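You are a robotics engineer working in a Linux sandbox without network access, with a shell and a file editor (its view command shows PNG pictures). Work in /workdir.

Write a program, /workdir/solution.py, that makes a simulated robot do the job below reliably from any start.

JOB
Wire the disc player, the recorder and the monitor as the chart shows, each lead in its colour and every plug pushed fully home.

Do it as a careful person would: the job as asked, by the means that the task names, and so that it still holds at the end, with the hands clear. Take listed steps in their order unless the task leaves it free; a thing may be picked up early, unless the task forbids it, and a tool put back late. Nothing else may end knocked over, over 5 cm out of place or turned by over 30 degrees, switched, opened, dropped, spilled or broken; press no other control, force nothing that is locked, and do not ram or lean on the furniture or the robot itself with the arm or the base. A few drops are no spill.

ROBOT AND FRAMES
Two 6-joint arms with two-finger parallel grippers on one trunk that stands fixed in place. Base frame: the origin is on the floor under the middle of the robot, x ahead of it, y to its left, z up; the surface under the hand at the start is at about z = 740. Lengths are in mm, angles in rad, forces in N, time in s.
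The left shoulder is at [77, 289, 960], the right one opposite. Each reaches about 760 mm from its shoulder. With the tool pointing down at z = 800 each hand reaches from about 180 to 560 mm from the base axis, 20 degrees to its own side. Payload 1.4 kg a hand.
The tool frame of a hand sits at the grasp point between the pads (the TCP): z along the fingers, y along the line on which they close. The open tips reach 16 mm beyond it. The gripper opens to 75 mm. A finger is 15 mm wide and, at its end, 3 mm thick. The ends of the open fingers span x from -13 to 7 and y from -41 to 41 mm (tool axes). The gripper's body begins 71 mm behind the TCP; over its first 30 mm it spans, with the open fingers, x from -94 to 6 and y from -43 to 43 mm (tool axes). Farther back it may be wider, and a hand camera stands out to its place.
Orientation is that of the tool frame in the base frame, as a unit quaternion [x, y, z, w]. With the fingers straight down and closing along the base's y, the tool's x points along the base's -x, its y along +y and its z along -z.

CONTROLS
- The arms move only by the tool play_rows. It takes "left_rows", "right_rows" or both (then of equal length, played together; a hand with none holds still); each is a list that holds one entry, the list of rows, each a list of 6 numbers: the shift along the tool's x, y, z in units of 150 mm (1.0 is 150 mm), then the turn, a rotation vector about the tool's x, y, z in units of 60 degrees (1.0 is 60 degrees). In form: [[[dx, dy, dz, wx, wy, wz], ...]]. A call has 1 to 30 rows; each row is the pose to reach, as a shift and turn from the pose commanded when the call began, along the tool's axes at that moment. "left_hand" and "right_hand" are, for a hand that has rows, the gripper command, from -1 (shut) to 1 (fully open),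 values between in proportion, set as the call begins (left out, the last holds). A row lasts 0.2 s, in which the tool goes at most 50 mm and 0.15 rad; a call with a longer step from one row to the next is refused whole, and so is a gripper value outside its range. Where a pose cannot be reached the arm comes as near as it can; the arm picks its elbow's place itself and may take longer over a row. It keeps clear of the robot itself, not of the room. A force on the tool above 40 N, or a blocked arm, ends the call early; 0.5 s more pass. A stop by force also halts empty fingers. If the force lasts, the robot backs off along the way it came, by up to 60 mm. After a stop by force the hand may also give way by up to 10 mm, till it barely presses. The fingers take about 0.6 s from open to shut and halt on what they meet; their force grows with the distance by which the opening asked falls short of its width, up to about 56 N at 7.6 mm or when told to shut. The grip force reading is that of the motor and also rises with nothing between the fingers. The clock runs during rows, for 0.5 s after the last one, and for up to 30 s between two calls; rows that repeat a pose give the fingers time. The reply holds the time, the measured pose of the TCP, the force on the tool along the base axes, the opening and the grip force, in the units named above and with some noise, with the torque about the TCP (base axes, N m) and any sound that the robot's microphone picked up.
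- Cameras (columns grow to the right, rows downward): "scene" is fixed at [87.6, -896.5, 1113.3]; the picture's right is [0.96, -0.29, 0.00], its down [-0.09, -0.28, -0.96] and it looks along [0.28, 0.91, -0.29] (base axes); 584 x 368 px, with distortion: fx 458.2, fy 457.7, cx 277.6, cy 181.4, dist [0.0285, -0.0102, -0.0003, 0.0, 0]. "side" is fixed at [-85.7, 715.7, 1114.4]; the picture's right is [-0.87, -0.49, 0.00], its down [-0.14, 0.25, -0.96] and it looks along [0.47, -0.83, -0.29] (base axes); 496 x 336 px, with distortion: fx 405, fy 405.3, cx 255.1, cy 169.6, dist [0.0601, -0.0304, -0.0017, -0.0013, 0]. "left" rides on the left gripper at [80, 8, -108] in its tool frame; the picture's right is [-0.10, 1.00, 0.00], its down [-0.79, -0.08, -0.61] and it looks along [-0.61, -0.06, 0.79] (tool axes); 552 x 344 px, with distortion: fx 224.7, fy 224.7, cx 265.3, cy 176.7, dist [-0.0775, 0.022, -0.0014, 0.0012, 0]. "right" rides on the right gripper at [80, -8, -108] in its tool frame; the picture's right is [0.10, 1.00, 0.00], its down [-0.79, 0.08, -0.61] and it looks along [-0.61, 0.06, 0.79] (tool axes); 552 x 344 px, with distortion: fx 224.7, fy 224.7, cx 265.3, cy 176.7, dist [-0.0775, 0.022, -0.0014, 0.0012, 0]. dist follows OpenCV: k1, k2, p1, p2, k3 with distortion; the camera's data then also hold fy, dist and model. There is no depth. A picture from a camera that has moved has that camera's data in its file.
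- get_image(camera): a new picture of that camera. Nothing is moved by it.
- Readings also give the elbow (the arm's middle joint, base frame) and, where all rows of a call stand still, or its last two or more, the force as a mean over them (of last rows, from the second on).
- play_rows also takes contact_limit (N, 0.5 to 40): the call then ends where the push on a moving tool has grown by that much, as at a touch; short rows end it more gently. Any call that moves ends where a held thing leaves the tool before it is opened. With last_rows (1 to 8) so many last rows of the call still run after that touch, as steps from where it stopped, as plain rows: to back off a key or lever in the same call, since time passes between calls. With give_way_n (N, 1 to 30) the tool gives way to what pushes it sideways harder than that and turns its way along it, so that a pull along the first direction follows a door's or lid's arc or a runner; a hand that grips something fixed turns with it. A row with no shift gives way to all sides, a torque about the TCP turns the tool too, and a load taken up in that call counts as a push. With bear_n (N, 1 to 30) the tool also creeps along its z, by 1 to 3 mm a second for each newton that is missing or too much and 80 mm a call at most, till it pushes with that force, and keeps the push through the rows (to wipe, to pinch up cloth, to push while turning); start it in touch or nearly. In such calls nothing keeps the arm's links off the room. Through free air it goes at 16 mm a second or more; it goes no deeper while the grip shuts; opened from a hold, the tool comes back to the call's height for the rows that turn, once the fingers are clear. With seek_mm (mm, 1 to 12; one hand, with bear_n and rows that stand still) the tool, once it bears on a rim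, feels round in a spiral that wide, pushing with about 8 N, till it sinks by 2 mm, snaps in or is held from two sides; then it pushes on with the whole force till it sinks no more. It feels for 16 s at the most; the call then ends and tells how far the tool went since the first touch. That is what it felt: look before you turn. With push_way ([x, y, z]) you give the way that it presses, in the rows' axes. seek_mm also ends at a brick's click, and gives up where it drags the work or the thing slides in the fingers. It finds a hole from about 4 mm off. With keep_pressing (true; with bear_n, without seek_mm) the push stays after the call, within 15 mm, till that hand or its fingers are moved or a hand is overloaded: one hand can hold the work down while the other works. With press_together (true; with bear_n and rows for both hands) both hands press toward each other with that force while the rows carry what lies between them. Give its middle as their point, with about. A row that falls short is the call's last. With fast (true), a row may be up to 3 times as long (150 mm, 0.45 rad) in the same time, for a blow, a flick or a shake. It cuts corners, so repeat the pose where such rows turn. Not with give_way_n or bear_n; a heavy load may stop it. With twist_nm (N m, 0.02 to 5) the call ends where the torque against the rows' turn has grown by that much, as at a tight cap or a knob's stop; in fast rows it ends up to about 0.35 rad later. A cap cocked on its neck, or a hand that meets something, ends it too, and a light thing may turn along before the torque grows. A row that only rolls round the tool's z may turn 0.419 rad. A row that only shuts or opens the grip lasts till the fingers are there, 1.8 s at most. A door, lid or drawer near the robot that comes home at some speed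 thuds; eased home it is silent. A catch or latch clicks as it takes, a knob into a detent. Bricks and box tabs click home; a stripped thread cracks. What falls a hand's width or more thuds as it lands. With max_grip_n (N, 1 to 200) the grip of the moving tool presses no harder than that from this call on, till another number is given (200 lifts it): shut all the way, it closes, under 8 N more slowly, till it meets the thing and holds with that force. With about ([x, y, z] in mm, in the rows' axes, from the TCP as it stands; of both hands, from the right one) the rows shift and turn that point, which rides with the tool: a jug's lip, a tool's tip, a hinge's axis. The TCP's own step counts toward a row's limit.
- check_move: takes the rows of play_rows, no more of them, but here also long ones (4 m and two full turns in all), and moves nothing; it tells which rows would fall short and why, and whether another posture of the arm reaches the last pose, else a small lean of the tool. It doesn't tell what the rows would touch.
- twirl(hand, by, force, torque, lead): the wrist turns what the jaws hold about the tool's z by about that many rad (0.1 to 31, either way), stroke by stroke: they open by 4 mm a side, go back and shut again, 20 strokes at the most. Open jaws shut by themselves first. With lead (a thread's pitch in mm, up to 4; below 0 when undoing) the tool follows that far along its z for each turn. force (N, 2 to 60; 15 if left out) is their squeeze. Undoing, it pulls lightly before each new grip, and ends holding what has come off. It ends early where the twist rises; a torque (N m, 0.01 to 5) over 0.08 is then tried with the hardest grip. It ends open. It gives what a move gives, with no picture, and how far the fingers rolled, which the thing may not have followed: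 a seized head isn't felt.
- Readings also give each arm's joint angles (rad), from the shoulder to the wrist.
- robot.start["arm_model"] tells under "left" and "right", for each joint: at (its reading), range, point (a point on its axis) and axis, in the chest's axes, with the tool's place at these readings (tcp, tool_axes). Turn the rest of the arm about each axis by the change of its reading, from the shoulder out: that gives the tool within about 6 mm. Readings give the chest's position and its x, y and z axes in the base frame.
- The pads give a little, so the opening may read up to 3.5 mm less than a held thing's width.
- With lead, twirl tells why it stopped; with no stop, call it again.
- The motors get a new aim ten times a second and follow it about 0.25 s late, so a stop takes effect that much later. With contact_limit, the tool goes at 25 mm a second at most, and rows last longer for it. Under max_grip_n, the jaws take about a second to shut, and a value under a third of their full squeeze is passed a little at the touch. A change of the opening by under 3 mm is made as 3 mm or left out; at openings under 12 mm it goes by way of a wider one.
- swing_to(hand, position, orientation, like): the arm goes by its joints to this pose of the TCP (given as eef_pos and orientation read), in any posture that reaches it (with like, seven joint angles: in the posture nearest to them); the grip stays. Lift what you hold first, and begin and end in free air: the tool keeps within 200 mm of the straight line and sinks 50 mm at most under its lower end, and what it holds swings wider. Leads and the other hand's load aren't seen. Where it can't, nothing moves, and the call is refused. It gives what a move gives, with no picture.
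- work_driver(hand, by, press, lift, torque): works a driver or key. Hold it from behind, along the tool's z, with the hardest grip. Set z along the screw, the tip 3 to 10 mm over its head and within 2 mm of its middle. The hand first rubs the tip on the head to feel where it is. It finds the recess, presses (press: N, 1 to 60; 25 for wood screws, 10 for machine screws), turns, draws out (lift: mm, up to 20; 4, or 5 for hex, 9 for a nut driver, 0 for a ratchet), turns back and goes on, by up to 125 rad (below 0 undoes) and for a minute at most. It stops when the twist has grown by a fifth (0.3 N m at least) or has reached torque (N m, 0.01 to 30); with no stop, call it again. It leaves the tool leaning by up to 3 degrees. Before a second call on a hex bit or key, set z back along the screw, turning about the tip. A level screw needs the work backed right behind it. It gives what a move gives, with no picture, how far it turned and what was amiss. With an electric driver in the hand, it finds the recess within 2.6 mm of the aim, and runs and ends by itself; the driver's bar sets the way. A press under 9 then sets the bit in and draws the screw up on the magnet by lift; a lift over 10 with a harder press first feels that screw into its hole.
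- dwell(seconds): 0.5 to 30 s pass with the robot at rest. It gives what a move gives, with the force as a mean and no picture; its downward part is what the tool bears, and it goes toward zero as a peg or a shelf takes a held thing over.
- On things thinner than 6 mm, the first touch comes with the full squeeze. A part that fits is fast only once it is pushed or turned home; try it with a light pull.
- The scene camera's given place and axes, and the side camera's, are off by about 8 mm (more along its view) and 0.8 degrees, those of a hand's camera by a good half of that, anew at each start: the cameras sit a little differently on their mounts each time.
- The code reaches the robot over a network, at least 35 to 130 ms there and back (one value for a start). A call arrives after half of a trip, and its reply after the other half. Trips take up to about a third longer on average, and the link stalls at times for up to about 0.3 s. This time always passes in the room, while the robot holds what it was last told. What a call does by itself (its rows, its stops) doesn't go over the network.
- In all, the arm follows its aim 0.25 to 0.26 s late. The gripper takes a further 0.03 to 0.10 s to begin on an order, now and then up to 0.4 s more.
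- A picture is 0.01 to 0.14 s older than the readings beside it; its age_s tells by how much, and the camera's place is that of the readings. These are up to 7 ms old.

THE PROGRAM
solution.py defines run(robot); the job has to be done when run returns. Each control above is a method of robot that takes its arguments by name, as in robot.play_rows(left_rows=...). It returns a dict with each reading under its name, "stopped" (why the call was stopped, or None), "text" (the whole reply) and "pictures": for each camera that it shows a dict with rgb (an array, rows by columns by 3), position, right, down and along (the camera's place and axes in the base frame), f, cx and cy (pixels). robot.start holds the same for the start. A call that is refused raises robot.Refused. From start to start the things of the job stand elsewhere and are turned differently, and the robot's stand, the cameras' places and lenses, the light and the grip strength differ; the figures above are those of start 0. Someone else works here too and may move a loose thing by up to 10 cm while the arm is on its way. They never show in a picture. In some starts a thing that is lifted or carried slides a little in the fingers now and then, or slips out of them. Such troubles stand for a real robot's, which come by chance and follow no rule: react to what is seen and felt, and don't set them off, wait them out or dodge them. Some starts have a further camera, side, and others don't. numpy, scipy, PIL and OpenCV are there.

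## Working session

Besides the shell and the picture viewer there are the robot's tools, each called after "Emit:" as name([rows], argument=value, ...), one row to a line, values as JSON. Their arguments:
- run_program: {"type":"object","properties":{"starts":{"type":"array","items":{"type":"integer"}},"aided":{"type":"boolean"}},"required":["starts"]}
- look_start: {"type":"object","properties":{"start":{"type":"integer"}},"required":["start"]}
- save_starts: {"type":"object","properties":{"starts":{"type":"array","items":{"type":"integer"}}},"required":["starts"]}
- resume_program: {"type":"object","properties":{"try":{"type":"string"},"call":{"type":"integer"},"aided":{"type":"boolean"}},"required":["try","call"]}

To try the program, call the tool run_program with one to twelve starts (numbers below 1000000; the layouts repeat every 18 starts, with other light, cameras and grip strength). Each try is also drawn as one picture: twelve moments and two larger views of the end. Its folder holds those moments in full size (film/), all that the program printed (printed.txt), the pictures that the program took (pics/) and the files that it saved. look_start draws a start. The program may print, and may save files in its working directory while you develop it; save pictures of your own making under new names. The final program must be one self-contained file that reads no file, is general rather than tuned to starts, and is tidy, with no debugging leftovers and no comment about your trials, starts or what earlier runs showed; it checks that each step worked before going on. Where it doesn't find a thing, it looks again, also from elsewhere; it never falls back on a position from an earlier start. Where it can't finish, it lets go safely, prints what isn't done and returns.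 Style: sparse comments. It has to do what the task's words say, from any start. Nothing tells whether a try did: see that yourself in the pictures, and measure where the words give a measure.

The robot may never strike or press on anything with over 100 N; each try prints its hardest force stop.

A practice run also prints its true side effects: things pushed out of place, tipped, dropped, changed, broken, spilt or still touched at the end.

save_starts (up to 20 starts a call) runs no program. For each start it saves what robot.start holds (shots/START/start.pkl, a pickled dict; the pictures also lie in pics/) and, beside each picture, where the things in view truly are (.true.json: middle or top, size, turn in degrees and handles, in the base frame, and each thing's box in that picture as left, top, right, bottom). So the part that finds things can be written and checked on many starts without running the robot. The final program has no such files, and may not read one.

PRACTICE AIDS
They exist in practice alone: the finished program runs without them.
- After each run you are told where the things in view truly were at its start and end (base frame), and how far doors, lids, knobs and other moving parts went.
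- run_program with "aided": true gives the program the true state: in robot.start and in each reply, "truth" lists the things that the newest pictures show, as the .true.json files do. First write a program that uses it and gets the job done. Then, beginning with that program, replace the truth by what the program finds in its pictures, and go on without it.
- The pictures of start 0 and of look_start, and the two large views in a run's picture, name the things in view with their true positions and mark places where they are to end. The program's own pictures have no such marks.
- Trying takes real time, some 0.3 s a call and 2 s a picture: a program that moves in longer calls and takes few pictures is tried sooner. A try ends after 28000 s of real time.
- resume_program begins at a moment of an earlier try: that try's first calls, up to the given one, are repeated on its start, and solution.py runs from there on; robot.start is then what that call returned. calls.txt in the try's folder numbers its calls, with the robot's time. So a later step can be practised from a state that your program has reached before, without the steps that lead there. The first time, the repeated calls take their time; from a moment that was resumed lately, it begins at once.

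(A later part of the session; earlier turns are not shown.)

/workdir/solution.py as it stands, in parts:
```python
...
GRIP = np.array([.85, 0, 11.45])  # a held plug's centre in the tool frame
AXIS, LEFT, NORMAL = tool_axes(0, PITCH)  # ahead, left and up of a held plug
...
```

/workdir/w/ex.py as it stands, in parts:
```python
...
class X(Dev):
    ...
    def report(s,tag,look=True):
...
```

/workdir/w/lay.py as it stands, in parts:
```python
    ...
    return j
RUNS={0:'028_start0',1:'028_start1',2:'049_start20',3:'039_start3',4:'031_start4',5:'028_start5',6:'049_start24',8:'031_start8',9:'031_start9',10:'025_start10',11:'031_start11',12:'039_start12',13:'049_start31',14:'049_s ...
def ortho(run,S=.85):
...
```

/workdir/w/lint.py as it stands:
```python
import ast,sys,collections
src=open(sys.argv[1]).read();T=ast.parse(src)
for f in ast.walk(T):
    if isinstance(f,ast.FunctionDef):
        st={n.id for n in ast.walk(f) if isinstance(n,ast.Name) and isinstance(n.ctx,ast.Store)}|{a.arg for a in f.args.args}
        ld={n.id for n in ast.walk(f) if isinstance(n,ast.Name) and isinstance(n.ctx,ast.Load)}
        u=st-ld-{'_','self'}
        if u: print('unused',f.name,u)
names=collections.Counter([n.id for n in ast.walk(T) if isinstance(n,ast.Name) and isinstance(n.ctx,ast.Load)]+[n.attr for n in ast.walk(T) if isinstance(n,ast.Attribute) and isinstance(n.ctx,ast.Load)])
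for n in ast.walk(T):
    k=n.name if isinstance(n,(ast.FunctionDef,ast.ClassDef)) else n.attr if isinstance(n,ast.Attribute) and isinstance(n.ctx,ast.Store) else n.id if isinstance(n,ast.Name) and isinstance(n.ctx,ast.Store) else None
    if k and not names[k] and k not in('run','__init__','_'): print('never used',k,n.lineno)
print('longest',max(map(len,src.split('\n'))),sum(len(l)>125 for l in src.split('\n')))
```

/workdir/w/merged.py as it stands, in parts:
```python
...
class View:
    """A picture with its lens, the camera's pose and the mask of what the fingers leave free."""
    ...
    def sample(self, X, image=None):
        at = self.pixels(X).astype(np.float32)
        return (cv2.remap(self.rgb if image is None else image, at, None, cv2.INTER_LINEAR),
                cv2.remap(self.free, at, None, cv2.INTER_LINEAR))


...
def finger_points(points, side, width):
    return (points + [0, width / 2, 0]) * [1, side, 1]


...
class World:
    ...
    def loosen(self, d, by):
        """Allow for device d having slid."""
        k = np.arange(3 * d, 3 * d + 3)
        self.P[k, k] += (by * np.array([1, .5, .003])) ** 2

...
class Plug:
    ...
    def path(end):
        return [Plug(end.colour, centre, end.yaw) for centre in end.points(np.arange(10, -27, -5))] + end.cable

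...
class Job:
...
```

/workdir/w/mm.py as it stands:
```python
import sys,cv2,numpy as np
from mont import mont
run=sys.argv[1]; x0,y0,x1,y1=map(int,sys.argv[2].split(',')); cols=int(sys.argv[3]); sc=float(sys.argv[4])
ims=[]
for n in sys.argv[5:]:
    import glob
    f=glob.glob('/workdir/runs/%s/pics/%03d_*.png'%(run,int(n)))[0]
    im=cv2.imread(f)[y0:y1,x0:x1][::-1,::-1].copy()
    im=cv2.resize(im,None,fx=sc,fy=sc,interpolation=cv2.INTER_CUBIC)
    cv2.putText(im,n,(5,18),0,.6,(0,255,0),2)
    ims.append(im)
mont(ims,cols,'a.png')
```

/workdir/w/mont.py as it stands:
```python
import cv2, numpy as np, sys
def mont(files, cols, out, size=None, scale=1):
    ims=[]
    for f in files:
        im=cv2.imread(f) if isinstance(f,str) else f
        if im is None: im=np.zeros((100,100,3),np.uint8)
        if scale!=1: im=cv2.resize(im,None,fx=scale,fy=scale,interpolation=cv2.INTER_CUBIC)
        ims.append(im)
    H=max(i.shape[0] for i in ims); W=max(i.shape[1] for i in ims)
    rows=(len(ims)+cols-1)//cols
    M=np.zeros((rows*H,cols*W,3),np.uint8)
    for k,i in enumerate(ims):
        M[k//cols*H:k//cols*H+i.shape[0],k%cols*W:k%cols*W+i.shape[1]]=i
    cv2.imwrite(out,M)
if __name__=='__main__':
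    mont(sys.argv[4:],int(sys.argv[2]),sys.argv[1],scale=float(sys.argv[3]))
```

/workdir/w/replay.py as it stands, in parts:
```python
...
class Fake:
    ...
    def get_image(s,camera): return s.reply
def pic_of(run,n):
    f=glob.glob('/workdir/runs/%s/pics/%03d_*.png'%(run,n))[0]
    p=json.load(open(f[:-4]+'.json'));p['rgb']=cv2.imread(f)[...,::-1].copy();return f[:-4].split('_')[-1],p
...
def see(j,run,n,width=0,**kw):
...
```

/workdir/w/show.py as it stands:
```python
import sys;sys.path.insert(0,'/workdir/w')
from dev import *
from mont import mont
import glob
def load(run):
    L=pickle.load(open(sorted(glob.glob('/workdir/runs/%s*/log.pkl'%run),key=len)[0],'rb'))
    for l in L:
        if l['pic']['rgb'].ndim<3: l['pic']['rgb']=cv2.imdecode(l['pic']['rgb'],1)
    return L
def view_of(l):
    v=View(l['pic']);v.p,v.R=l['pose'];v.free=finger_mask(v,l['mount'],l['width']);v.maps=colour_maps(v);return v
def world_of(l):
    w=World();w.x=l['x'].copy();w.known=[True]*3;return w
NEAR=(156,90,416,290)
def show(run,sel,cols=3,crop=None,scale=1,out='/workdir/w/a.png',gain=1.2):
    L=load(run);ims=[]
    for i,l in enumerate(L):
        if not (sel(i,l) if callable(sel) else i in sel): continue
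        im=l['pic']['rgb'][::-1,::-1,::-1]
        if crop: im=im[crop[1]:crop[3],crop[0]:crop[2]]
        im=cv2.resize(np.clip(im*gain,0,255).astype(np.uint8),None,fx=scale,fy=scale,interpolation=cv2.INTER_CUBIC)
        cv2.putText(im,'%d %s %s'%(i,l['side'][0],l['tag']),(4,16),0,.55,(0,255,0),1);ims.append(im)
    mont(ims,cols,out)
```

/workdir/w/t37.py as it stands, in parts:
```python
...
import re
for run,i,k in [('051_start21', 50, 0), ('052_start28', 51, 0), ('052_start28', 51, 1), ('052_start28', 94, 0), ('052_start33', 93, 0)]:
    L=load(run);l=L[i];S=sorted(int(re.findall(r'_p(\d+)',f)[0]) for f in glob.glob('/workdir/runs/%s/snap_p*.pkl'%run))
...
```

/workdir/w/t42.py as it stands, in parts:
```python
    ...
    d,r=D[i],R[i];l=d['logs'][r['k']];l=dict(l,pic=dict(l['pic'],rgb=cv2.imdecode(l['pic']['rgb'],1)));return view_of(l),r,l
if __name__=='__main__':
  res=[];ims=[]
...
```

View /workdir/w/a.png

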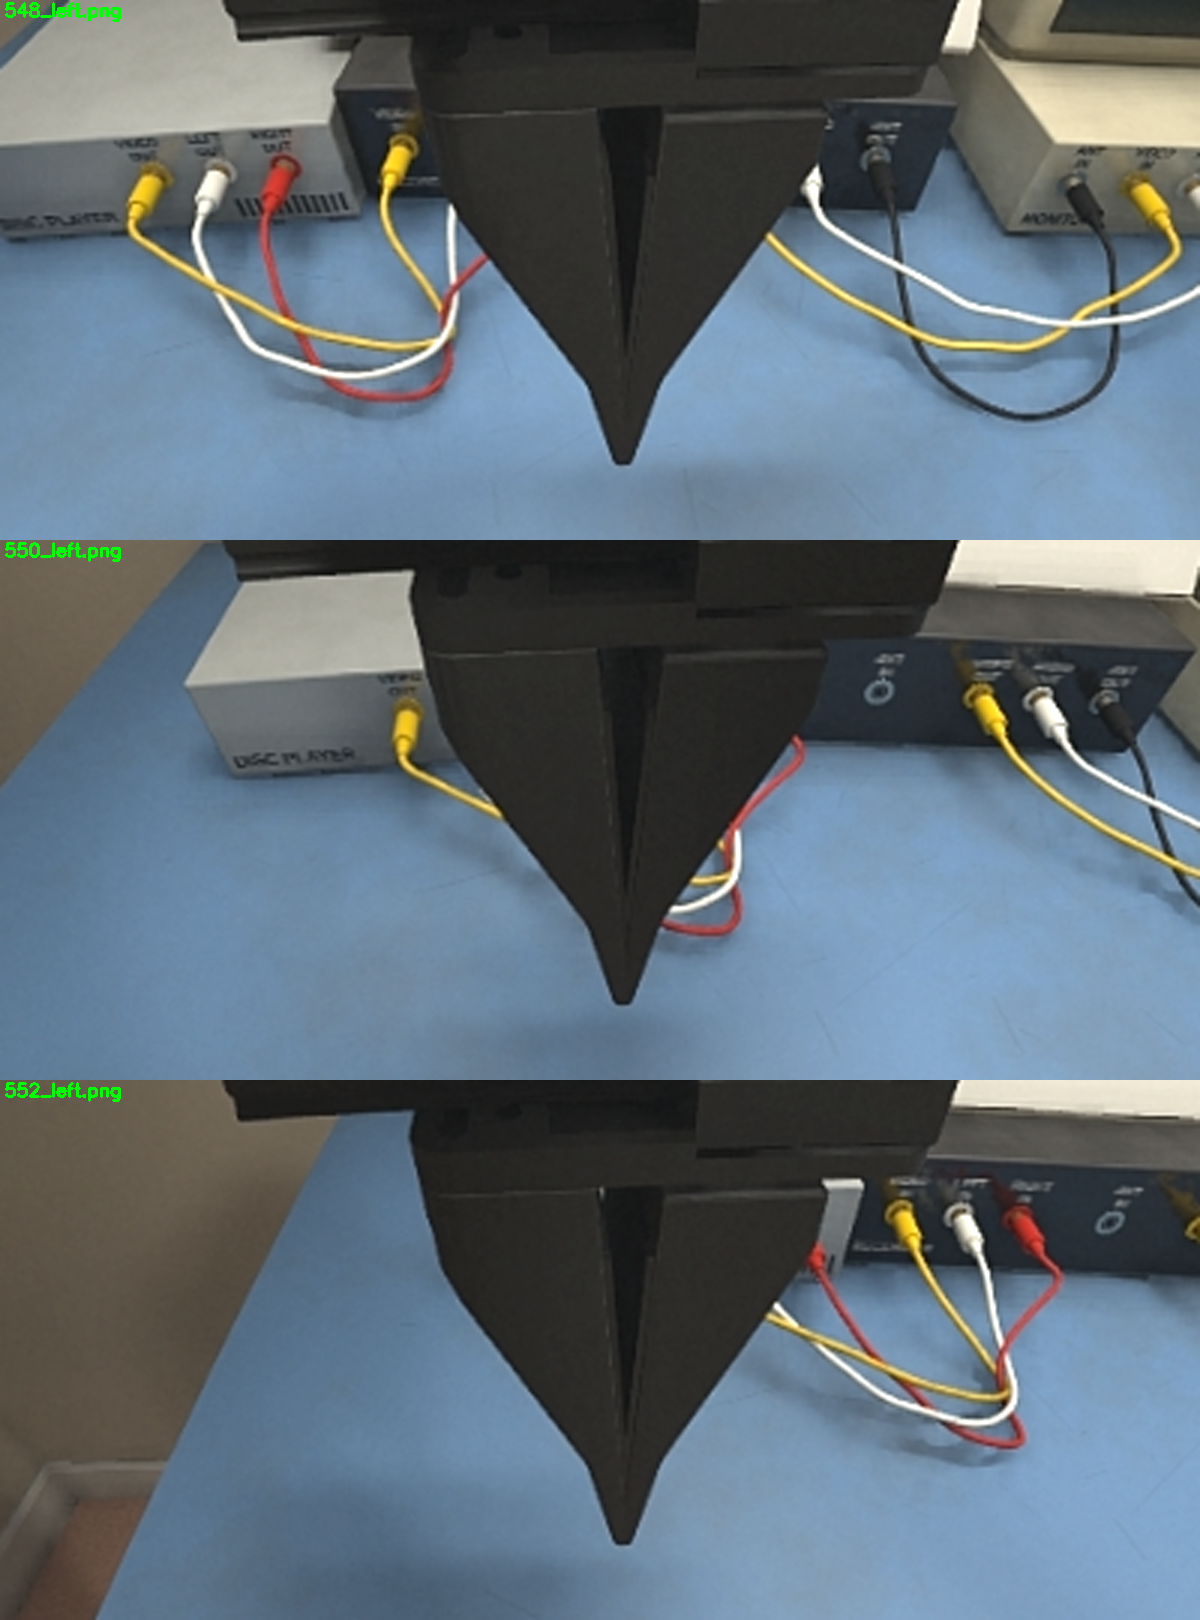

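```bash
cd /workdir/w && python3 - <<'E'
from show import *
for run in ('052_start28','025_start10'):
    try:
        L=load(run)
    except Exception as e: print(run,e);continue
    T=[]
    for l in L[::-1][:5]:
        for t in l['truth'] or []:
            if t['name'].endswith('plug') and all(np.linalg.norm(np.subtract(t['centre'],o['centre']))>8 for o in T): T.append(t)
    print(run,[(t['name'][0],t['centre'],t['yaw']) for t in T if t['centre'][1]>90])
    print(np.degrees(L[8]['x'][[2,5,8]]),np.degrees(L[-1]['x'][[2,5,8]]))
E
ls ../runs/05[6-9]* ../runs/06[01]* | head -60; cat ../runs/061_start108/solution.py | head -60; sed -n 1,135p ../runs/066_start226/calls.txt | tr '\n' ';' | cut -c1-3000; tail -2 ../runs/066_start226/calls.txt
```

```text
052_start28 [('y', [536.0, 340.0, 785.0], -89.0), ('y', [552.0, 172.0, 785.0], -91.0), ('w', [536.0, 299.0, 785.0], -88.0), ('w', [552.0, 131.0, 785.0], -90.0), ('r', [536.0, 260.0, 784.0], -90.0), ('r', [551.0, 92.0, 785.0], -92.0)]
[-3.6 -3.5 -4.6] [-3.7 -4.7 -4.8]
025_start10 [('y', [537.0, 339.0, 785.0], -90.0), ('y', [536.0, 170.0, 785.0], -90.0), ('w', [537.0, 299.0, 785.0], 91.0), ('w', [536.0, 130.0, 785.0], -91.0), ('r', [537.0, 260.0, 785.0], -90.0)]
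[-4.  -4.4 -5.9] [-4.2 -4.2 -5.8]
../runs/056_start108:
calls.txt
dbg.txt
film
film.png
log.pkl
moves.pkl
pics
printed.txt
snap_found.pkl
solution.py

../runs/057_start108:
calls.txt
dbg.txt
film
film.png
log.pkl
moves.pkl
pics
printed.txt
solution.py

../runs/058_start108:
calls.txt
dbg.txt
film
film.png
pics
printed.txt
solution.py

../runs/059_start108:
calls.txt
dbg.txt
film
film.png
pics
printed.txt
solution.py

../runs/060_start108:
calls.txt
dbg.txt
film
film.png
pics
printed.txt
solution.py

../runs/061_start108:
calls.txt
dbg.txt
film
film.png
pics
printed.txt
solution.py
import sys; sys.path.insert(0,'/workdir/w')
from dev import *
def run(robot):
    def show(tag,r):
        g=robot.get_image(camera='right');T=g.get('truth') or []
        dbg(tag,'snap' in r['text'],r['right_eef_pos'],r['right_wrist_force'],[(t['name'][:3],t['centre'],t['yaw'],t['tilt']) for t in T if 'plug' in t['name'] and -200<t['centre'][1]<60])
    show('start',robot.start)
    dbg(turn_of(tool_axes(0,PITCH).T@tool_axes(0,PITCH+.1))@LEFT)
    for nods in ([-.02,-.04,-.06,-.06],[-.02,-.04,-.04],[-.02,-.04,-.04],[.03,.06,.09,.12,.14,.14],[.02,.04,.04],[-.02,-.04,-.04]):
        rows=[[0,0,0,*((LEFT*k+NORMAL*.03*(-1)**i*(i<len(nods)))*3/np.pi)] for i,k in enumerate(nods+nods[-1:])]
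        show(nods[-1],robot.play_rows(right_rows=[[[float(x) for x in r] for r in rows]],about=(GRIP+AXIS*26).tolist()))
1 4.3 s play_rows;2 8.5 s play_rows;3 8.7 s get_image;4 16.4 s play_rows;5 16.5 s get_image;6 22.3 s play_rows;7 22.4 s get_image;8 28.8 s play_rows;9 28.9 s get_image;10 35.8 s play_rows;11 35.9 s get_image;12 39.5 s play_rows;13 39.6 s get_image;14 42.7 s play_rows;15 42.8 s get_image;16 47.8 s play_rows;17 47.9 s get_image;18 53.4 s play_rows;19 53.5 s get_image;20 61.5 s play_rows;21 67.0 s play_rows;22 67.1 s get_image;23 73.0 s play_rows;24 73.1 s get_image;25 78.4 s play_rows;26 78.5 s get_image;27 85.4 s play_rows;28 85.5 s get_image;29 92.5 s play_rows;30 92.6 s get_image;31 94.7 s play_rows;32 95.9 s play_rows;33 96.0 s get_image;34 98.2 s play_rows;35 99.6 s play_rows;36 101.4 s play_rows;37 103.0 s play_rows;38 104.7 s play_rows;39 106.3 s play_rows;40 107.9 s play_rows;41 109.5 s play_rows;42 111.1 s play_rows;43 112.4 s play_rows;44 112.5 s get_image;45 115.2 s play_rows;46 115.3 s get_image;47 116.8 s play_rows;48 116.9 s get_image;49 118.3 s play_rows;50 119.3 s play_rows;51 120.3 s play_rows;52 121.9 s play_rows;53 122.9 s play_rows;54 124.1 s play_rows;55 125.8 s play_rows;56 129.6 s play_rows;57 133.1 s play_rows;58 134.9 s play_rows;59 136.5 s play_rows;60 137.7 s play_rows;61 139.5 s play_rows;62 140.8 s play_rows;63 145.2 s play_rows;64 145.3 s get_image;65 153.2 s play_rows;66 153.3 s get_image;67 155.4 s play_rows;68 156.6 s play_rows;69 156.7 s get_image;70 158.9 s play_rows;71 160.3 s play_rows;72 162.1 s play_rows;73 163.8 s play_rows;74 167.8 s play_rows;75 169.2 s play_rows;76 169.3 s get_image;77 172.1 s play_rows;78 172.2 s get_image;79 173.9 s play_rows;80 174.1 s get_image;81 175.4 s play_rows;82 177.0 s play_rows;83 178.0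 s play_rows;84 179.3 s play_rows;85 181.0 s play_rows;86 184.8 s play_rows;87 189.9 s play_rows;88 191.9 s play_rows;89 193.5 s play_rows;90 194.7 s play_rows;91 196.5 s play_rows;92 197.7 s play_rows;93 202.6 s play_rows;94 202.7 s get_image;95 207.7 s play_rows;96 207.8 s get_image;97 209.9 s play_rows;98 211.7 s play_rows;99 212.9 s play_rows;100 213.0 s get_image;101 214.4 s play_rows;102 216.3 s play_rows;103 217.5 s play_rows;104 220.8 s play_rows;105 220.9 s get_image;106 225.9 s play_rows;107 226.0 s get_image;108 228.1 s play_rows;109 229.8 s play_rows;110 231.0 s play_rows;111 231.1 s get_image;112 233.2 s play_rows;113 234.6 s play_rows;114 236.4 s play_rows;115 238.0 s play_rows;116 239.7 s play_rows;117 241.3 s play_rows;118 243.0 s play_rows;119 244.6 s play_rows;120 246.0 s play_rows;121 246.1 s get_image;122 248.8 s play_rows;123 248.9 s get_image;124 250.5 s play_rows;125 250.6 s get_image;126 251.9 s play_rows;127 252.9 s play_rows;128 254.5 s play_rows;129 255.5 s play_rows;130 256.8 s play_rows;131 258.4 s play_rows;132 262.3 s play_rows;133 265.7 s play_rows;134 267.7 s play_rows;135 269.4 s play_rows;
499 903.4 s get_image
500 906.0 s play_rows
```

Emit:
save_starts(starts=[226,229])

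```text
shots/226: start.pkl, pics/000_scene.true.json, pics/000_right.true.json, pics/000_left.true.json, pics/000_side.true.json
shots/229: start.pkl, pics/000_scene.true.json, pics/000_right.true.json, pics/000_left.true.json, pics/000_side.true.json
```

```bash
cd /workdir/w && cat > t47.py <<'E'
from replay import *
import os
def offline(run,start,upto=9999,report=None):
    r=Fake();r.start=pickle.load(open('/workdir/shots/%d/start.pkl'%start,'rb'))
    j=Job(r);j.note=lambda *a:None
    ns=sorted(int(os.path.basename(f).split('_')[0]) for f in glob.glob('/workdir/runs/%s/pics/*.png'%run));ns=[n for n in ns if 0<n<=upto]
    for k,n in enumerate(ns):
        if k<6: v=see(j,run,n,(75,0,75)[k%3],search=True)
        else:
            side,p=pic_of(run,n);a=j.arms[side=='right'];v=View(p)
            grey=v.rgb.max(2)
            w=max((0,11.5,24),key=lambda w:np.mean([float(v.sample(v.p+((finger_points(np.array([[9,-2.5,2.]]),s,w)-a.mount[0])@a.mount[1])[None]@v.R.T,grey)[0][0,0])*(w>0)-float(v.sample(v.p+((finger_points(np.array([[9,2,2.]]),s,w)-a.mount[0])@a.mount[1])[None]@v.R.T,grey)[0][0,0]) for s in (-1,1)]))
            for d in range(3): j.world.loosen(d,1.5)
            v=see(j,run,n,w,doubt=1.5)
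        if report: report(n,j,v)
    return j
if __name__=='__main__':
    def rep(n,j,v):
        if v.marks and any(m[0]==0 for m in v.marks): print(n,j.world.x[0:2],'%.1f'%np.degrees(j.world.x[2]),j.world.x[3:5],'%.1f'%np.degrees(j.world.x[5]),'rel %.1f'%np.degrees(j.world.x[2]-j.world.x[5]),len(v.marks))
    j=offline('066_start226',226,report=rep)
    j.robot=None
    for a in j.arms: a.robot=None
    os.makedirs('/workdir/runs/off_226',exist_ok=True)
    pickle.dump({**{k:v for k,v in j.__dict__.items() if k not in('robot','note')},'n':0},open('/workdir/runs/off_226/snap_end.pkl','wb'))
E
python3 t47.py
```

```text
10 [573.3 342.5] 0.8 [575.8 172.6] 0.7 rel 0.1 16
18 [574.3 306.8] -3.5 [563.6 136.6] -3.6 rel 0.0 23
21 [574.  306.7] -3.6 [563.2 136.8] -3.6 rel 0.1 17
24 [573.8 306.3] -3.7 [563.1 136.8] -3.7 rel -0.0 24
27 [573.5 306.2] -3.7 [562.7 136.7] -3.7 rel -0.0 24
32 [574.  305.7] -3.7 [562.7 135.7] -3.9 rel 0.2 22
35 [573.6 305.7] -3.7 [562.6 135.7] -3.8 rel 0.1 13
41 [571.6 304.8] -4.1 [559.3 133.9] -4.3 rel 0.2 16
44 [577.2 301.9] -4.3 [564.9 132.7] -4.2 rel -0.1 20
47 [577.4 302.2] -4.3 [565.  132.9] -4.1 rel -0.2 20
61 [575.4 302.8] -4.0 [563.4 133.3] -4.1 rel 0.0 14
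63 [576.6 301.8] -4.1 [564.2 132.5] -4.2 rel 0.1 13
65 [575.9 301.5] -4.1 [563.7 132.1] -4.2 rel 0.1 14
85 [576.6 300.8] -4.0 [564.6 131.7] -4.1 rel 0.0 19
99 [575.1 299.4] -4.3 [562.4 129.9] -4.4 rel 0.1 18
102 [575.8 300.6] -4.2 [563.8 131.5] -4.2 rel -0.0 18
104 [575.2 301.2] -4.2 [562.9 131.9] -4.1 rel -0.1 16
123 [575.8 300.8] -4.1 [565.3 133. ] -4.3 rel 0.2 14
127 [575.6 301. ] -4.1 [565.8 133.4] -4.4 rel 0.3 12
133 [575.9 300.1] -4.2 [567.2 133.1] -4.4 rel 0.2 13
135 [575.2 299.5] -4.2 [566.6 132.1] -4.5 rel 0.3 14
139 [575.6 299.6] -4.1 [566.3 132. ] -4.5 rel 0.4 12
151 [575.6 300.8] -4.0 [566.7 132.7] -4.6 rel 0.6 12
153 [576.6 300.8] -4.0 [567.6 132.9] -4.6 rel 0.6 11
155 [576.5 300. ] -4.1 [567.1 132.3] -4.7 rel 0.6 10
172 [577.2 299.4] -4.1 [568.2 132.5] -4.5 rel 0.4 17
174 [576.2 300.2] -4.1 [566.9 132.4] -4.5 rel 0.3 9
178 [577.  300.7] -4.1 [567.6 132.7] -4.6 rel 0.5 8
187 [574.7 300.8] -4.1 [565.3 132.6] -4.7 rel 0.5 16
189 [575.8 301.2] -4.0 [566.8 133.4] -4.5 rel 0.5 14
192 [575.2 301.7] -4.0 [566.2 133.8] -4.5 rel 0.5 13
213 [575.2 301.2] -4.1 [573.5 135.8] -5.6 rel 1.5 13
215 [575.8 301.3] -4.1 [574.6 135.9] -5.5 rel 1.5 8
218 [575.7 301. ] -4.0 [576.5 136.5] -5.6 rel 1.6 7
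234 [575.8 301. ] -4.0 [576.9 137.3] -5.9 rel 1.9 13
237 [576.2 301.3] -4.0 [577.1 137.5] -5.9 rel 1.9 6
240 [575.6 300.4] -3.9 [576.9 137.3] -5.9 rel 1.9 5
246 [575.4 300.1] -4.0 [575.4 136.1] -6.1 rel 2.2 11
248 [576.1 300.2] -4.1 [576.4 136.7] -6.1 rel 2.0 12
250 [575.5 301. ] -4.1 [576.3 137.6] -6.1 rel 2.0 11
268 [583.4 291.9] -1.0 [577.8 137.6] -6.0 rel 5.0 12
272 [583.6 292. ] -1.0 [578.  137.7] -6.0 rel 5.0 10
277 [583.  292.1] -1.0 [577.1 137.7] -6.0 rel 5.0 14
280 [583.2 292.4] -1.0 [577.8 138.1] -6.0 rel 5.0 13
284 [583.1 292.3] -1.0 [577.7 138.1] -5.9 rel 4.9 10
294 [579. 292.] -1.3 [572.2 137.1] -6.4 rel 5.1 8
295 [578.3 291.4] -1.4 [571.5 137.2] -6.4 rel 5.1 12
297 [580.1 291.9] -1.3 [574.2 138.3] -6.1 rel 4.8 12
300 [579.6 292.7] -1.3 [573.4 138.8] -6.1 rel 4.8 13
321 [581.9 293.7] -1.1 [594.5 143.9] -7.4 rel 6.3 11
324 [582.7 293.7] -1.1 [595.1 143.6] -7.4 rel 6.3 9
358 [583.  292.6] -1.2 [595.3 143.6] -7.5 rel 6.3 16
413 [583.3 293.2] -1.2 [595.4 143.9] -7.5 rel 6.3 9
432 [584.1 292.3] -1.2 [595.8 142.4] -7.5 rel 6.3 15
465 [582.2 294.1] -1.0 [594.6 144.6] -7.4 rel 6.4 12
467 [582.8 294.5] -1.0 [595.5 144.3] -7.3 rel 6.4 5
499 [583.  294.7] -1.0 [596.  145.2] -7.2 rel 6.2 11
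515 [584.6 293.9] -0.9 [597.  144.2] -7.4 rel 6.5 10
543 [584.3 293.4] -1.0 [596.4 143.2] -7.5 rel 6.5 11
545 [583.7 293.7] -1.0 [596.  143.3] -7.5 rel 6.5 12
548 [585.4 292.6] -1.1 [596.6 142.8] -7.5 rel 6.4 11
550 [584.7 292.9] -1.1 [597.2 143.2] -7.5 rel 6.4 8
```

```bash
cd /workdir/w && python3 mm.py 066_start226 100,20,460,290 5 1.0 41 65 85 104 120 133 155 172 192 213 218 234 250 266 277 284 300 321 548
```

```text
(no output)
```

View /workdir/w/a.png

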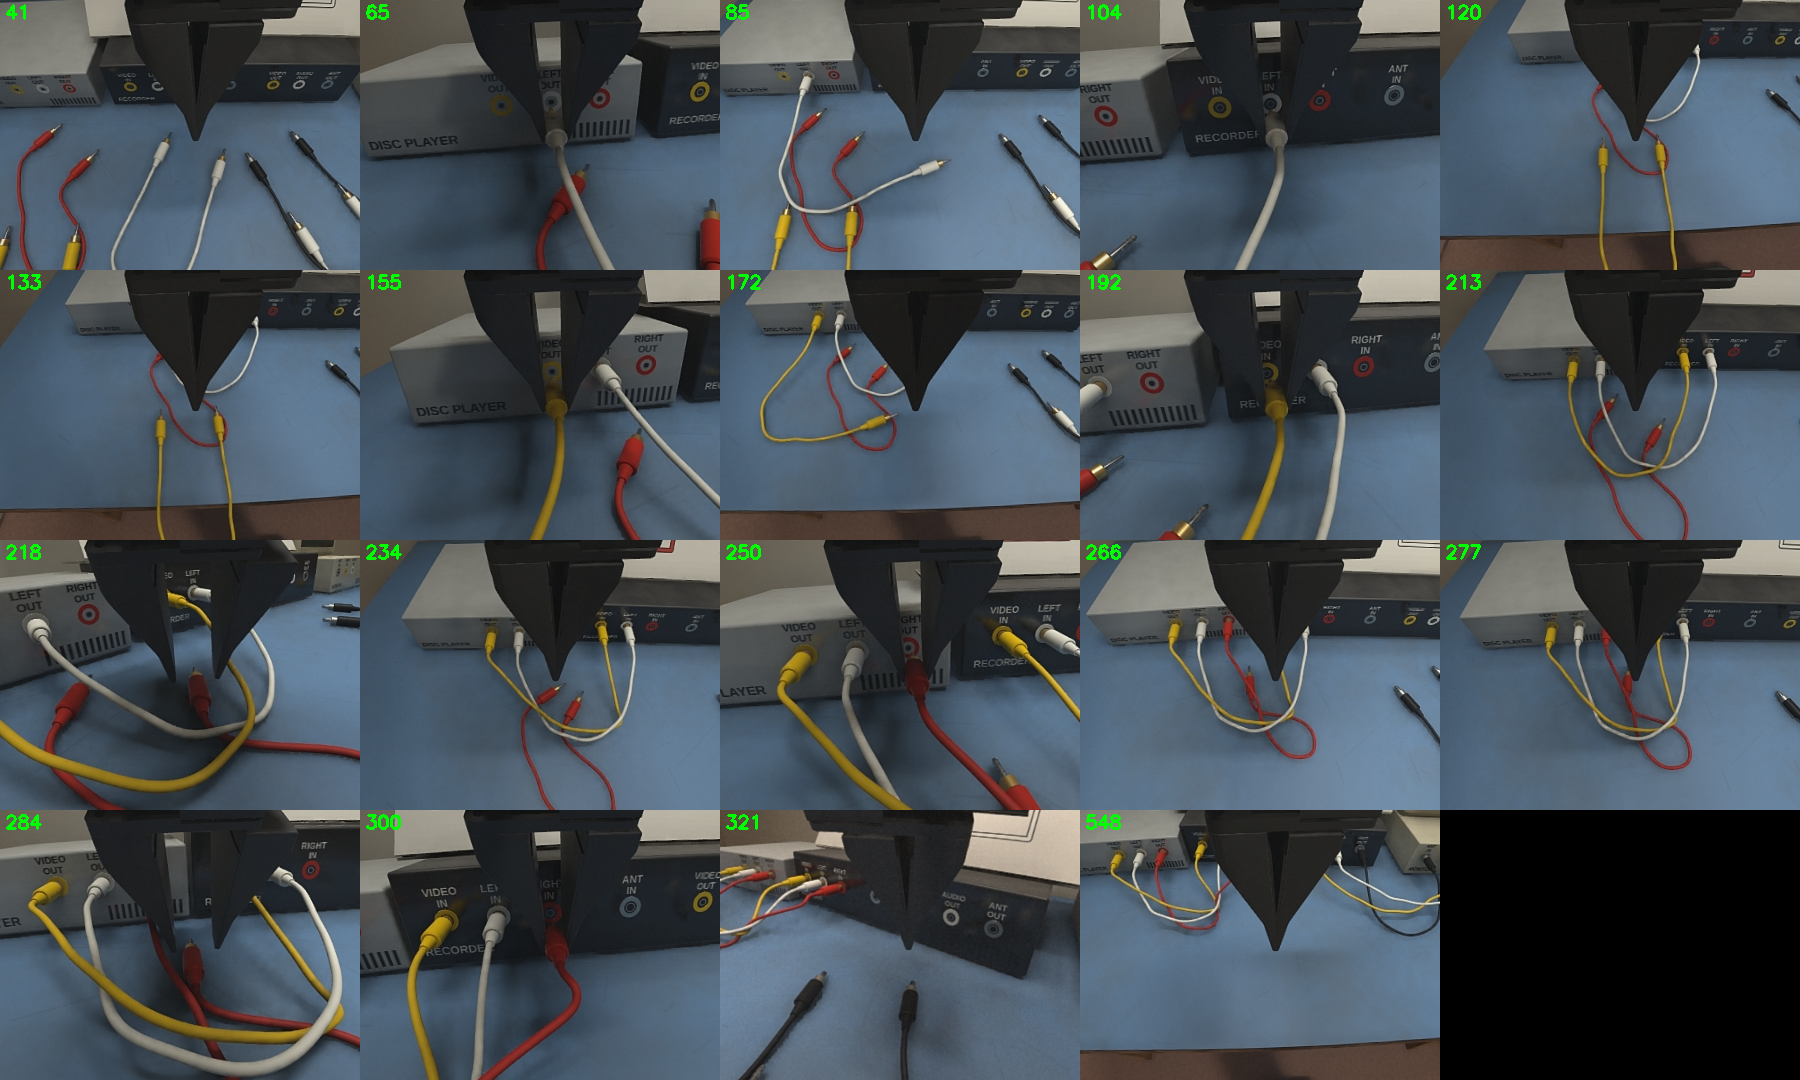

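```bash
cd /workdir/w && python3 - <<'E'
import glob,os
L=[l.split() for l in open('/workdir/runs/066_start226/calls.txt')]
ns=sorted(int(os.path.basename(f).split('_')[0]) for f in glob.glob('/workdir/runs/066_start226/pics/*.png'));ns=[n for n in ns if n]
G=[int(l[0]) for l in L if l[-1]=='get_image'];m=dict(zip(ns,G));print(len(ns),len(G),{k:m[k] for k in (246,248,250,266,268,300,319)})
for i in range(m[250],m[266]+1): print(L[i-1][0],'%.1f'%(float(L[i-1][1])-float(L[i-2][1])),L[i-1][-1])
E
cat > s_truth.py <<'E'
def run(robot):
    print('snap' in robot.start['text'],robot.start.get('left_eef_pos'),robot.start.get('left_wrist_force'),robot.start.get('left_width'))
    T=robot.get_image(camera='left').get('truth') or []
    print([(t['name'][:3],t['centre'],t['yaw'],t['tilt']) for t in T if 'plug' in t['name'] and t['centre'][2]>770])
E
cp s_truth.py ../solution.py
```

```text
99 99 {246: 208, 248: 210, 250: 212, 266: 226, 268: 228, 300: 258, 319: 276}
212 0.1 get_image
213 1.4 play_rows
214 1.0 play_rows
215 1.8 play_rows
216 1.0 play_rows
217 1.3 play_rows
218 3.4 play_rows
219 3.5 play_rows
220 1.8 play_rows
221 1.6 play_rows
222 1.2 play_rows
223 2.1 play_rows
224 1.2 play_rows
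225 4.0 play_rows
226 0.1 get_image
```

Emit:
resume_program(try="066_start226", call=219, aided=true)

```text
start 226: the program ran to its end; ended at 426 s after 1 calls; force stops 0; side effects: av red lead2 a is still touched; av player is still touched; picture: runs/068_start226/film.png
truly, at the start (base frame, mm): yellow lead middle [241.0, 248.0, 741.0]; yellow plug middle [345.0, 292.0, 746.0], turned -88.0 degrees; yellow plug middle [348.0, 213.0, 747.0], turned -88.0 degrees; white lead middle [360.0, 121.0, 743.0]; white plug middle [469.0, 122.0, 746.0], turned -111.0 degrees; white plug middle [441.0, 47.0, 746.0], turned -111.0 degrees; red lead middle [378.0, 257.0, 743.0]; red plug middle [492.0, 292.0, 746.0], turned -124.0 degrees; red plug middle [446.0, 226.0, 746.0], turned -124.0 degrees; black lead middle [365.0, -80.0, 747.0]; black plug middle [436.0, -1.0, 746.0], turned -66.0 degrees; black plug middle [469.0, -74.0, 746.0], turned -66.0 degrees; yellow lead middle [369.0, -359.0, 743.0]; yellow plug middle [449.0, -281.0, 746.0], turned -67.0 degrees; yellow plug middle [481.0, -354.0, 746.0], turned -67.0 degrees; white lead middle [277.0, -116.0, 743.0]
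truly, at the end (base frame, mm): yellow lead middle [453.0, 229.0, 772.0]; yellow plug middle [543.0, 330.0, 785.0], turned -87.0 degrees; yellow plug middle [548.0, 177.0, 785.0], turned -92.0 degrees; white lead middle [449.0, 211.0, 772.0]; white plug middle [545.0, 290.0, 785.0], turned -87.0 degrees; white plug middle [546.0, 137.0, 785.0], turned -92.0 degrees; red lead middle [427.0, 193.0, 756.0]; red plug middle [545.0, 251.0, 785.0], turned -89.0 degrees; red plug middle [474.0, 219.0, 747.0], turned -85.0 degrees; black lead middle [365.0, -80.0, 747.0]; black plug middle [436.0, -1.0, 746.0], turned -66.0 degrees; black plug middle [469.0, -74.0, 746.0], turned -66.0 degrees; yellow lead middle [369.0, -359.0, 743.0]; yellow plug middle [449.0, -281.0, 746.0], turned -67.0 degrees; yellow plug middle [481.0, -354.0, 746.0], turned -67.0 degrees; white lead middle [277.0, -116.0, 743.0]
True [542.3, 255.6, 786.0] [-7.2, -1.6, 0.3] 11.4
[('yel', [543.0, 330.0, 785.0], -87.0, 90), ('yel', [548.0, 177.0, 785.0], -92.0, 90), ('whi', [545.0, 290.0, 785.0], -87.0, 90), ('whi', [546.0, 137.0, 785.0], -92.0, 90), ('red', [545.0, 251.0, 785.0], -89.0, 90)]
```

Emit:
resume_program(try="066_start226", call=220, aided=true)

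```text
start 226: the program ran to its end; ended at 428 s after 1 calls; force stops 0; side effects: av red lead2 a is still touched; picture: runs/069_start226/film.png
truly, at the start (base frame, mm): yellow lead middle [241.0, 248.0, 741.0]; yellow plug middle [345.0, 292.0, 746.0], turned -88.0 degrees; yellow plug middle [348.0, 213.0, 747.0], turned -88.0 degrees; white lead middle [360.0, 121.0, 743.0]; white plug middle [469.0, 122.0, 746.0], turned -111.0 degrees; white plug middle [441.0, 47.0, 746.0], turned -111.0 degrees; red lead middle [378.0, 257.0, 743.0]; red plug middle [492.0, 292.0, 746.0], turned -124.0 degrees; red plug middle [446.0, 226.0, 746.0], turned -124.0 degrees; black lead middle [365.0, -80.0, 747.0]; black plug middle [436.0, -1.0, 746.0], turned -66.0 degrees; black plug middle [469.0, -74.0, 746.0], turned -66.0 degrees; yellow lead middle [369.0, -359.0, 743.0]; yellow plug middle [449.0, -281.0, 746.0], turned -67.0 degrees; yellow plug middle [481.0, -354.0, 746.0], turned -67.0 degrees; white lead middle [277.0, -116.0, 743.0]
truly, at the end (base frame, mm): yellow lead middle [453.0, 229.0, 772.0]; yellow plug middle [543.0, 330.0, 785.0], turned -87.0 degrees; yellow plug middle [548.0, 177.0, 785.0], turned -92.0 degrees; white lead middle [449.0, 211.0, 772.0]; white plug middle [545.0, 290.0, 785.0], turned -87.0 degrees; white plug middle [546.0, 137.0, 785.0], turned -92.0 degrees; red lead middle [427.0, 193.0, 755.0]; red plug middle [545.0, 251.0, 784.0], turned -90.0 degrees; red plug middle [474.0, 219.0, 747.0], turned -85.0 degrees; black lead middle [365.0, -80.0, 747.0]; black plug middle [436.0, -1.0, 746.0], turned -66.0 degrees; black plug middle [469.0, -74.0, 746.0], turned -66.0 degrees; yellow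 lead middle [369.0, -359.0, 743.0]; yellow plug middle [449.0, -281.0, 746.0], turned -67.0 degrees; yellow plug middle [481.0, -354.0, 746.0], turned -67.0 degrees; white lead middle [277.0, -116.0, 743.0]
False [543.7, 255.7, 782.3] [-1.9, -1.2, 3.2] 11.4
[('yel', [543.0, 330.0, 785.0], -87.0, 90), ('yel', [548.0, 177.0, 785.0], -92.0, 90), ('whi', [545.0, 290.0, 785.0], -87.0, 90), ('whi', [546.0, 137.0, 785.0], -92.0, 90), ('red', [545.0, 251.0, 784.0], -90.0, 92)]
```

Emit:
resume_program(try="066_start226", call=225, aided=true)

```text
start 226: the program ran to its end; ended at 438 s after 1 calls; force stops 0; side effects: none; picture: runs/070_start226/film.png
truly, at the start (base frame, mm): yellow lead middle [241.0, 248.0, 741.0]; yellow plug middle [345.0, 292.0, 746.0], turned -88.0 degrees; yellow plug middle [348.0, 213.0, 747.0], turned -88.0 degrees; white lead middle [360.0, 121.0, 743.0]; white plug middle [469.0, 122.0, 746.0], turned -111.0 degrees; white plug middle [441.0, 47.0, 746.0], turned -111.0 degrees; red lead middle [378.0, 257.0, 743.0]; red plug middle [492.0, 292.0, 746.0], turned -124.0 degrees; red plug middle [446.0, 226.0, 746.0], turned -124.0 degrees; black lead middle [365.0, -80.0, 747.0]; black plug middle [436.0, -1.0, 746.0], turned -66.0 degrees; black plug middle [469.0, -74.0, 746.0], turned -66.0 degrees; yellow lead middle [369.0, -359.0, 743.0]; yellow plug middle [449.0, -281.0, 746.0], turned -67.0 degrees; yellow plug middle [481.0, -354.0, 746.0], turned -67.0 degrees; white lead middle [277.0, -116.0, 743.0]
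truly, at the end (base frame, mm): yellow lead middle [453.0, 229.0, 772.0]; yellow plug middle [543.0, 330.0, 785.0], turned -87.0 degrees; yellow plug middle [548.0, 177.0, 785.0], turned -92.0 degrees; white lead middle [449.0, 211.0, 772.0]; white plug middle [545.0, 290.0, 785.0], turned -87.0 degrees; white plug middle [546.0, 137.0, 785.0], turned -92.0 degrees; red lead middle [427.0, 192.0, 755.0]; red plug middle [545.0, 251.0, 785.0], turned -88.0 degrees; red plug middle [474.0, 219.0, 747.0], turned -85.0 degrees; black lead middle [365.0, -80.0, 747.0]; black plug middle [436.0, -1.0, 746.0], turned -66.0 degrees; black plug middle [469.0, -74.0, 746.0], turned -66.0 degrees; yellow lead middle [369.0, -359.0, 743.0]; yellow plug middle [449.0, -281.0, 746.0], turned -67.0 degrees; yellow plug middle [481.0, -354.0, 746.0], turned -67.0 degrees; white lead middle [277.0, -116.0, 743.0]
False [383.3, 191.1, 925.7] [-6.0, 3.0, -0.7] 0.0
[('yel', [543.0, 330.0, 785.0], -87.0, 90), ('yel', [548.0, 177.0, 785.0], -92.0, 90), ('whi', [545.0, 290.0, 785.0], -87.0, 90), ('whi', [546.0, 137.0, 785.0], -92.0, 90), ('red', [545.0, 251.0, 785.0], -88.0, 91)]
```

```bash
cd /workdir/w && cat > s_push.py <<'E'
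import sys; sys.path.insert(0,'/workdir/w')
from dev import *
def run(robot):
    def show(tag,r):
        g=robot.get_image(camera='left');T=g.get('truth') or []
        print(tag,'snap' in r['text'],r['left_eef_pos'],r['left_wrist_force'],[(t['name'][:3],t['centre'],t['yaw'],t['tilt']) for t in T if 'plug' in t['name'] and t['centre'][1]>230])
    show('start',robot.start)
    for k in range(6):
        rows=[[*(AXIS*2*min(i+1,2)/2/150),*((NORMAL*.03*(-1)**i*(i<4))*3/np.pi)] for i in range(6)]
        show(k,robot.play_rows(left_rows=[[[float(x) for x in r] for r in rows]],about=(GRIP+AXIS*26).tolist()))
E
cp s_push.py ../solution.py
```

```text
(no output)
```

Emit:
resume_program(try="066_start226", call=220, aided=true)

```text
start 226: the program ran to its end; ended at 440 s after 13 calls; force stops 0; side effects: av red lead2 a is still touched; picture: runs/071_start226/film.png
truly, at the start (base frame, mm): yellow lead middle [241.0, 248.0, 741.0]; yellow plug middle [345.0, 292.0, 746.0], turned -88.0 degrees; yellow plug middle [348.0, 213.0, 747.0], turned -88.0 degrees; white lead middle [360.0, 121.0, 743.0]; white plug middle [469.0, 122.0, 746.0], turned -111.0 degrees; white plug middle [441.0, 47.0, 746.0], turned -111.0 degrees; red lead middle [378.0, 257.0, 743.0]; red plug middle [492.0, 292.0, 746.0], turned -124.0 degrees; red plug middle [446.0, 226.0, 746.0], turned -124.0 degrees; black lead middle [365.0, -80.0, 747.0]; black plug middle [436.0, -1.0, 746.0], turned -66.0 degrees; black plug middle [469.0, -74.0, 746.0], turned -66.0 degrees; yellow lead middle [369.0, -359.0, 743.0]; yellow plug middle [449.0, -281.0, 746.0], turned -67.0 degrees; yellow plug middle [481.0, -354.0, 746.0], turned -67.0 degrees; white lead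 middle [277.0, -116.0, 743.0]
truly, at the end (base frame, mm): yellow lead middle [453.0, 229.0, 772.0]; yellow plug middle [543.0, 330.0, 785.0], turned -87.0 degrees; yellow plug middle [548.0, 177.0, 785.0], turned -92.0 degrees; white lead middle [449.0, 211.0, 772.0]; white plug middle [545.0, 290.0, 785.0], turned -87.0 degrees; white plug middle [546.0, 137.0, 785.0], turned -92.0 degrees; red lead middle [427.0, 193.0, 755.0]; red plug middle [546.0, 251.0, 785.0], turned -90.0 degrees; red plug middle [474.0, 219.0, 747.0], turned -85.0 degrees; black lead middle [365.0, -80.0, 747.0]; black plug middle [436.0, -1.0, 746.0], turned -66.0 degrees; black plug middle [469.0, -74.0, 746.0], turned -66.0 degrees; yellow lead middle [369.0, -359.0, 743.0]; yellow plug middle [449.0, -281.0, 746.0], turned -67.0 degrees; yellow plug middle [481.0, -354.0, 746.0], turned -67.0 degrees; white lead middle [277.0, -116.0, 743.0]
start False [543.7, 255.7, 782.3] [-1.9, -1.2, 3.2] [('yel', [543.0, 330.0, 785.0], -87.0, 90), ('whi', [545.0, 290.0, 785.0], -87.0, 90), ('red', [545.0, 251.0, 784.0], -90.0, 92)]
0 False [543.8, 255.6, 782.4] [-4.4, -2.8, 0.8] [('yel', [543.0, 330.0, 785.0], -87.0, 90), ('whi', [545.0, 290.0, 785.0], -87.0, 90), ('red', [545.0, 251.0, 784.0], -90.0, 91)]
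1 False [543.8, 255.7, 782.5] [-8.2, -2.2, 1.0] [('yel', [543.0, 330.0, 785.0], -87.0, 90), ('whi', [545.0, 290.0, 785.0], -87.0, 90), ('red', [545.0, 251.0, 785.0], -90.0, 91)]
2 False [543.8, 255.7, 782.6] [-12.7, -1.3, 1.0] [('yel', [543.0, 330.0, 785.0], -87.0, 90), ('whi', [545.0, 290.0, 785.0], -87.0, 90), ('red', [545.0, 251.0, 785.0], -90.0, 91)]
3 False [543.8, 255.7, 782.7] [-14.2, -1.2, 0.0] [('yel', [543.0, 330.0, 785.0], -87.0, 90), ('whi', [545.0, 290.0, 785.0], -87.0, 90), ('red', [545.0, 251.0, 785.0], -90.0, 91)]
4 False [543.8, 255.5, 783.1] [-19.1, -0.9, -1.0] [('yel', [543.0, 330.0, 785.0], -87.0, 90), ('whi', [545.0, 290.0, 785.0], -87.0, 90), ('red', [546.0, 251.0, 785.0], -90.0, 91)]
5 False [543.8, 255.6, 783.1] [-17.0, -0.1, 1.1] [('yel', [543.0, 330.0, 785.0], -87.0, 90), ('whi', [545.0, 290.0, 785.0], -87.0, 90), ('red', [546.0, 251.0, 785.0], -90.0, 91)]
```

```bash
cd /workdir && cp w/solution_v9.py solution.py && cmp w/solution_v9.py solution.py && python3 w/lint.py solution.py; python3 -m py_compile solution.py && wc solution.py && ls
```

```text
longest 124 0
 1695 11636 88087 solution.py
__pycache__
pics
runs
shots
solution.py
start0
w
```

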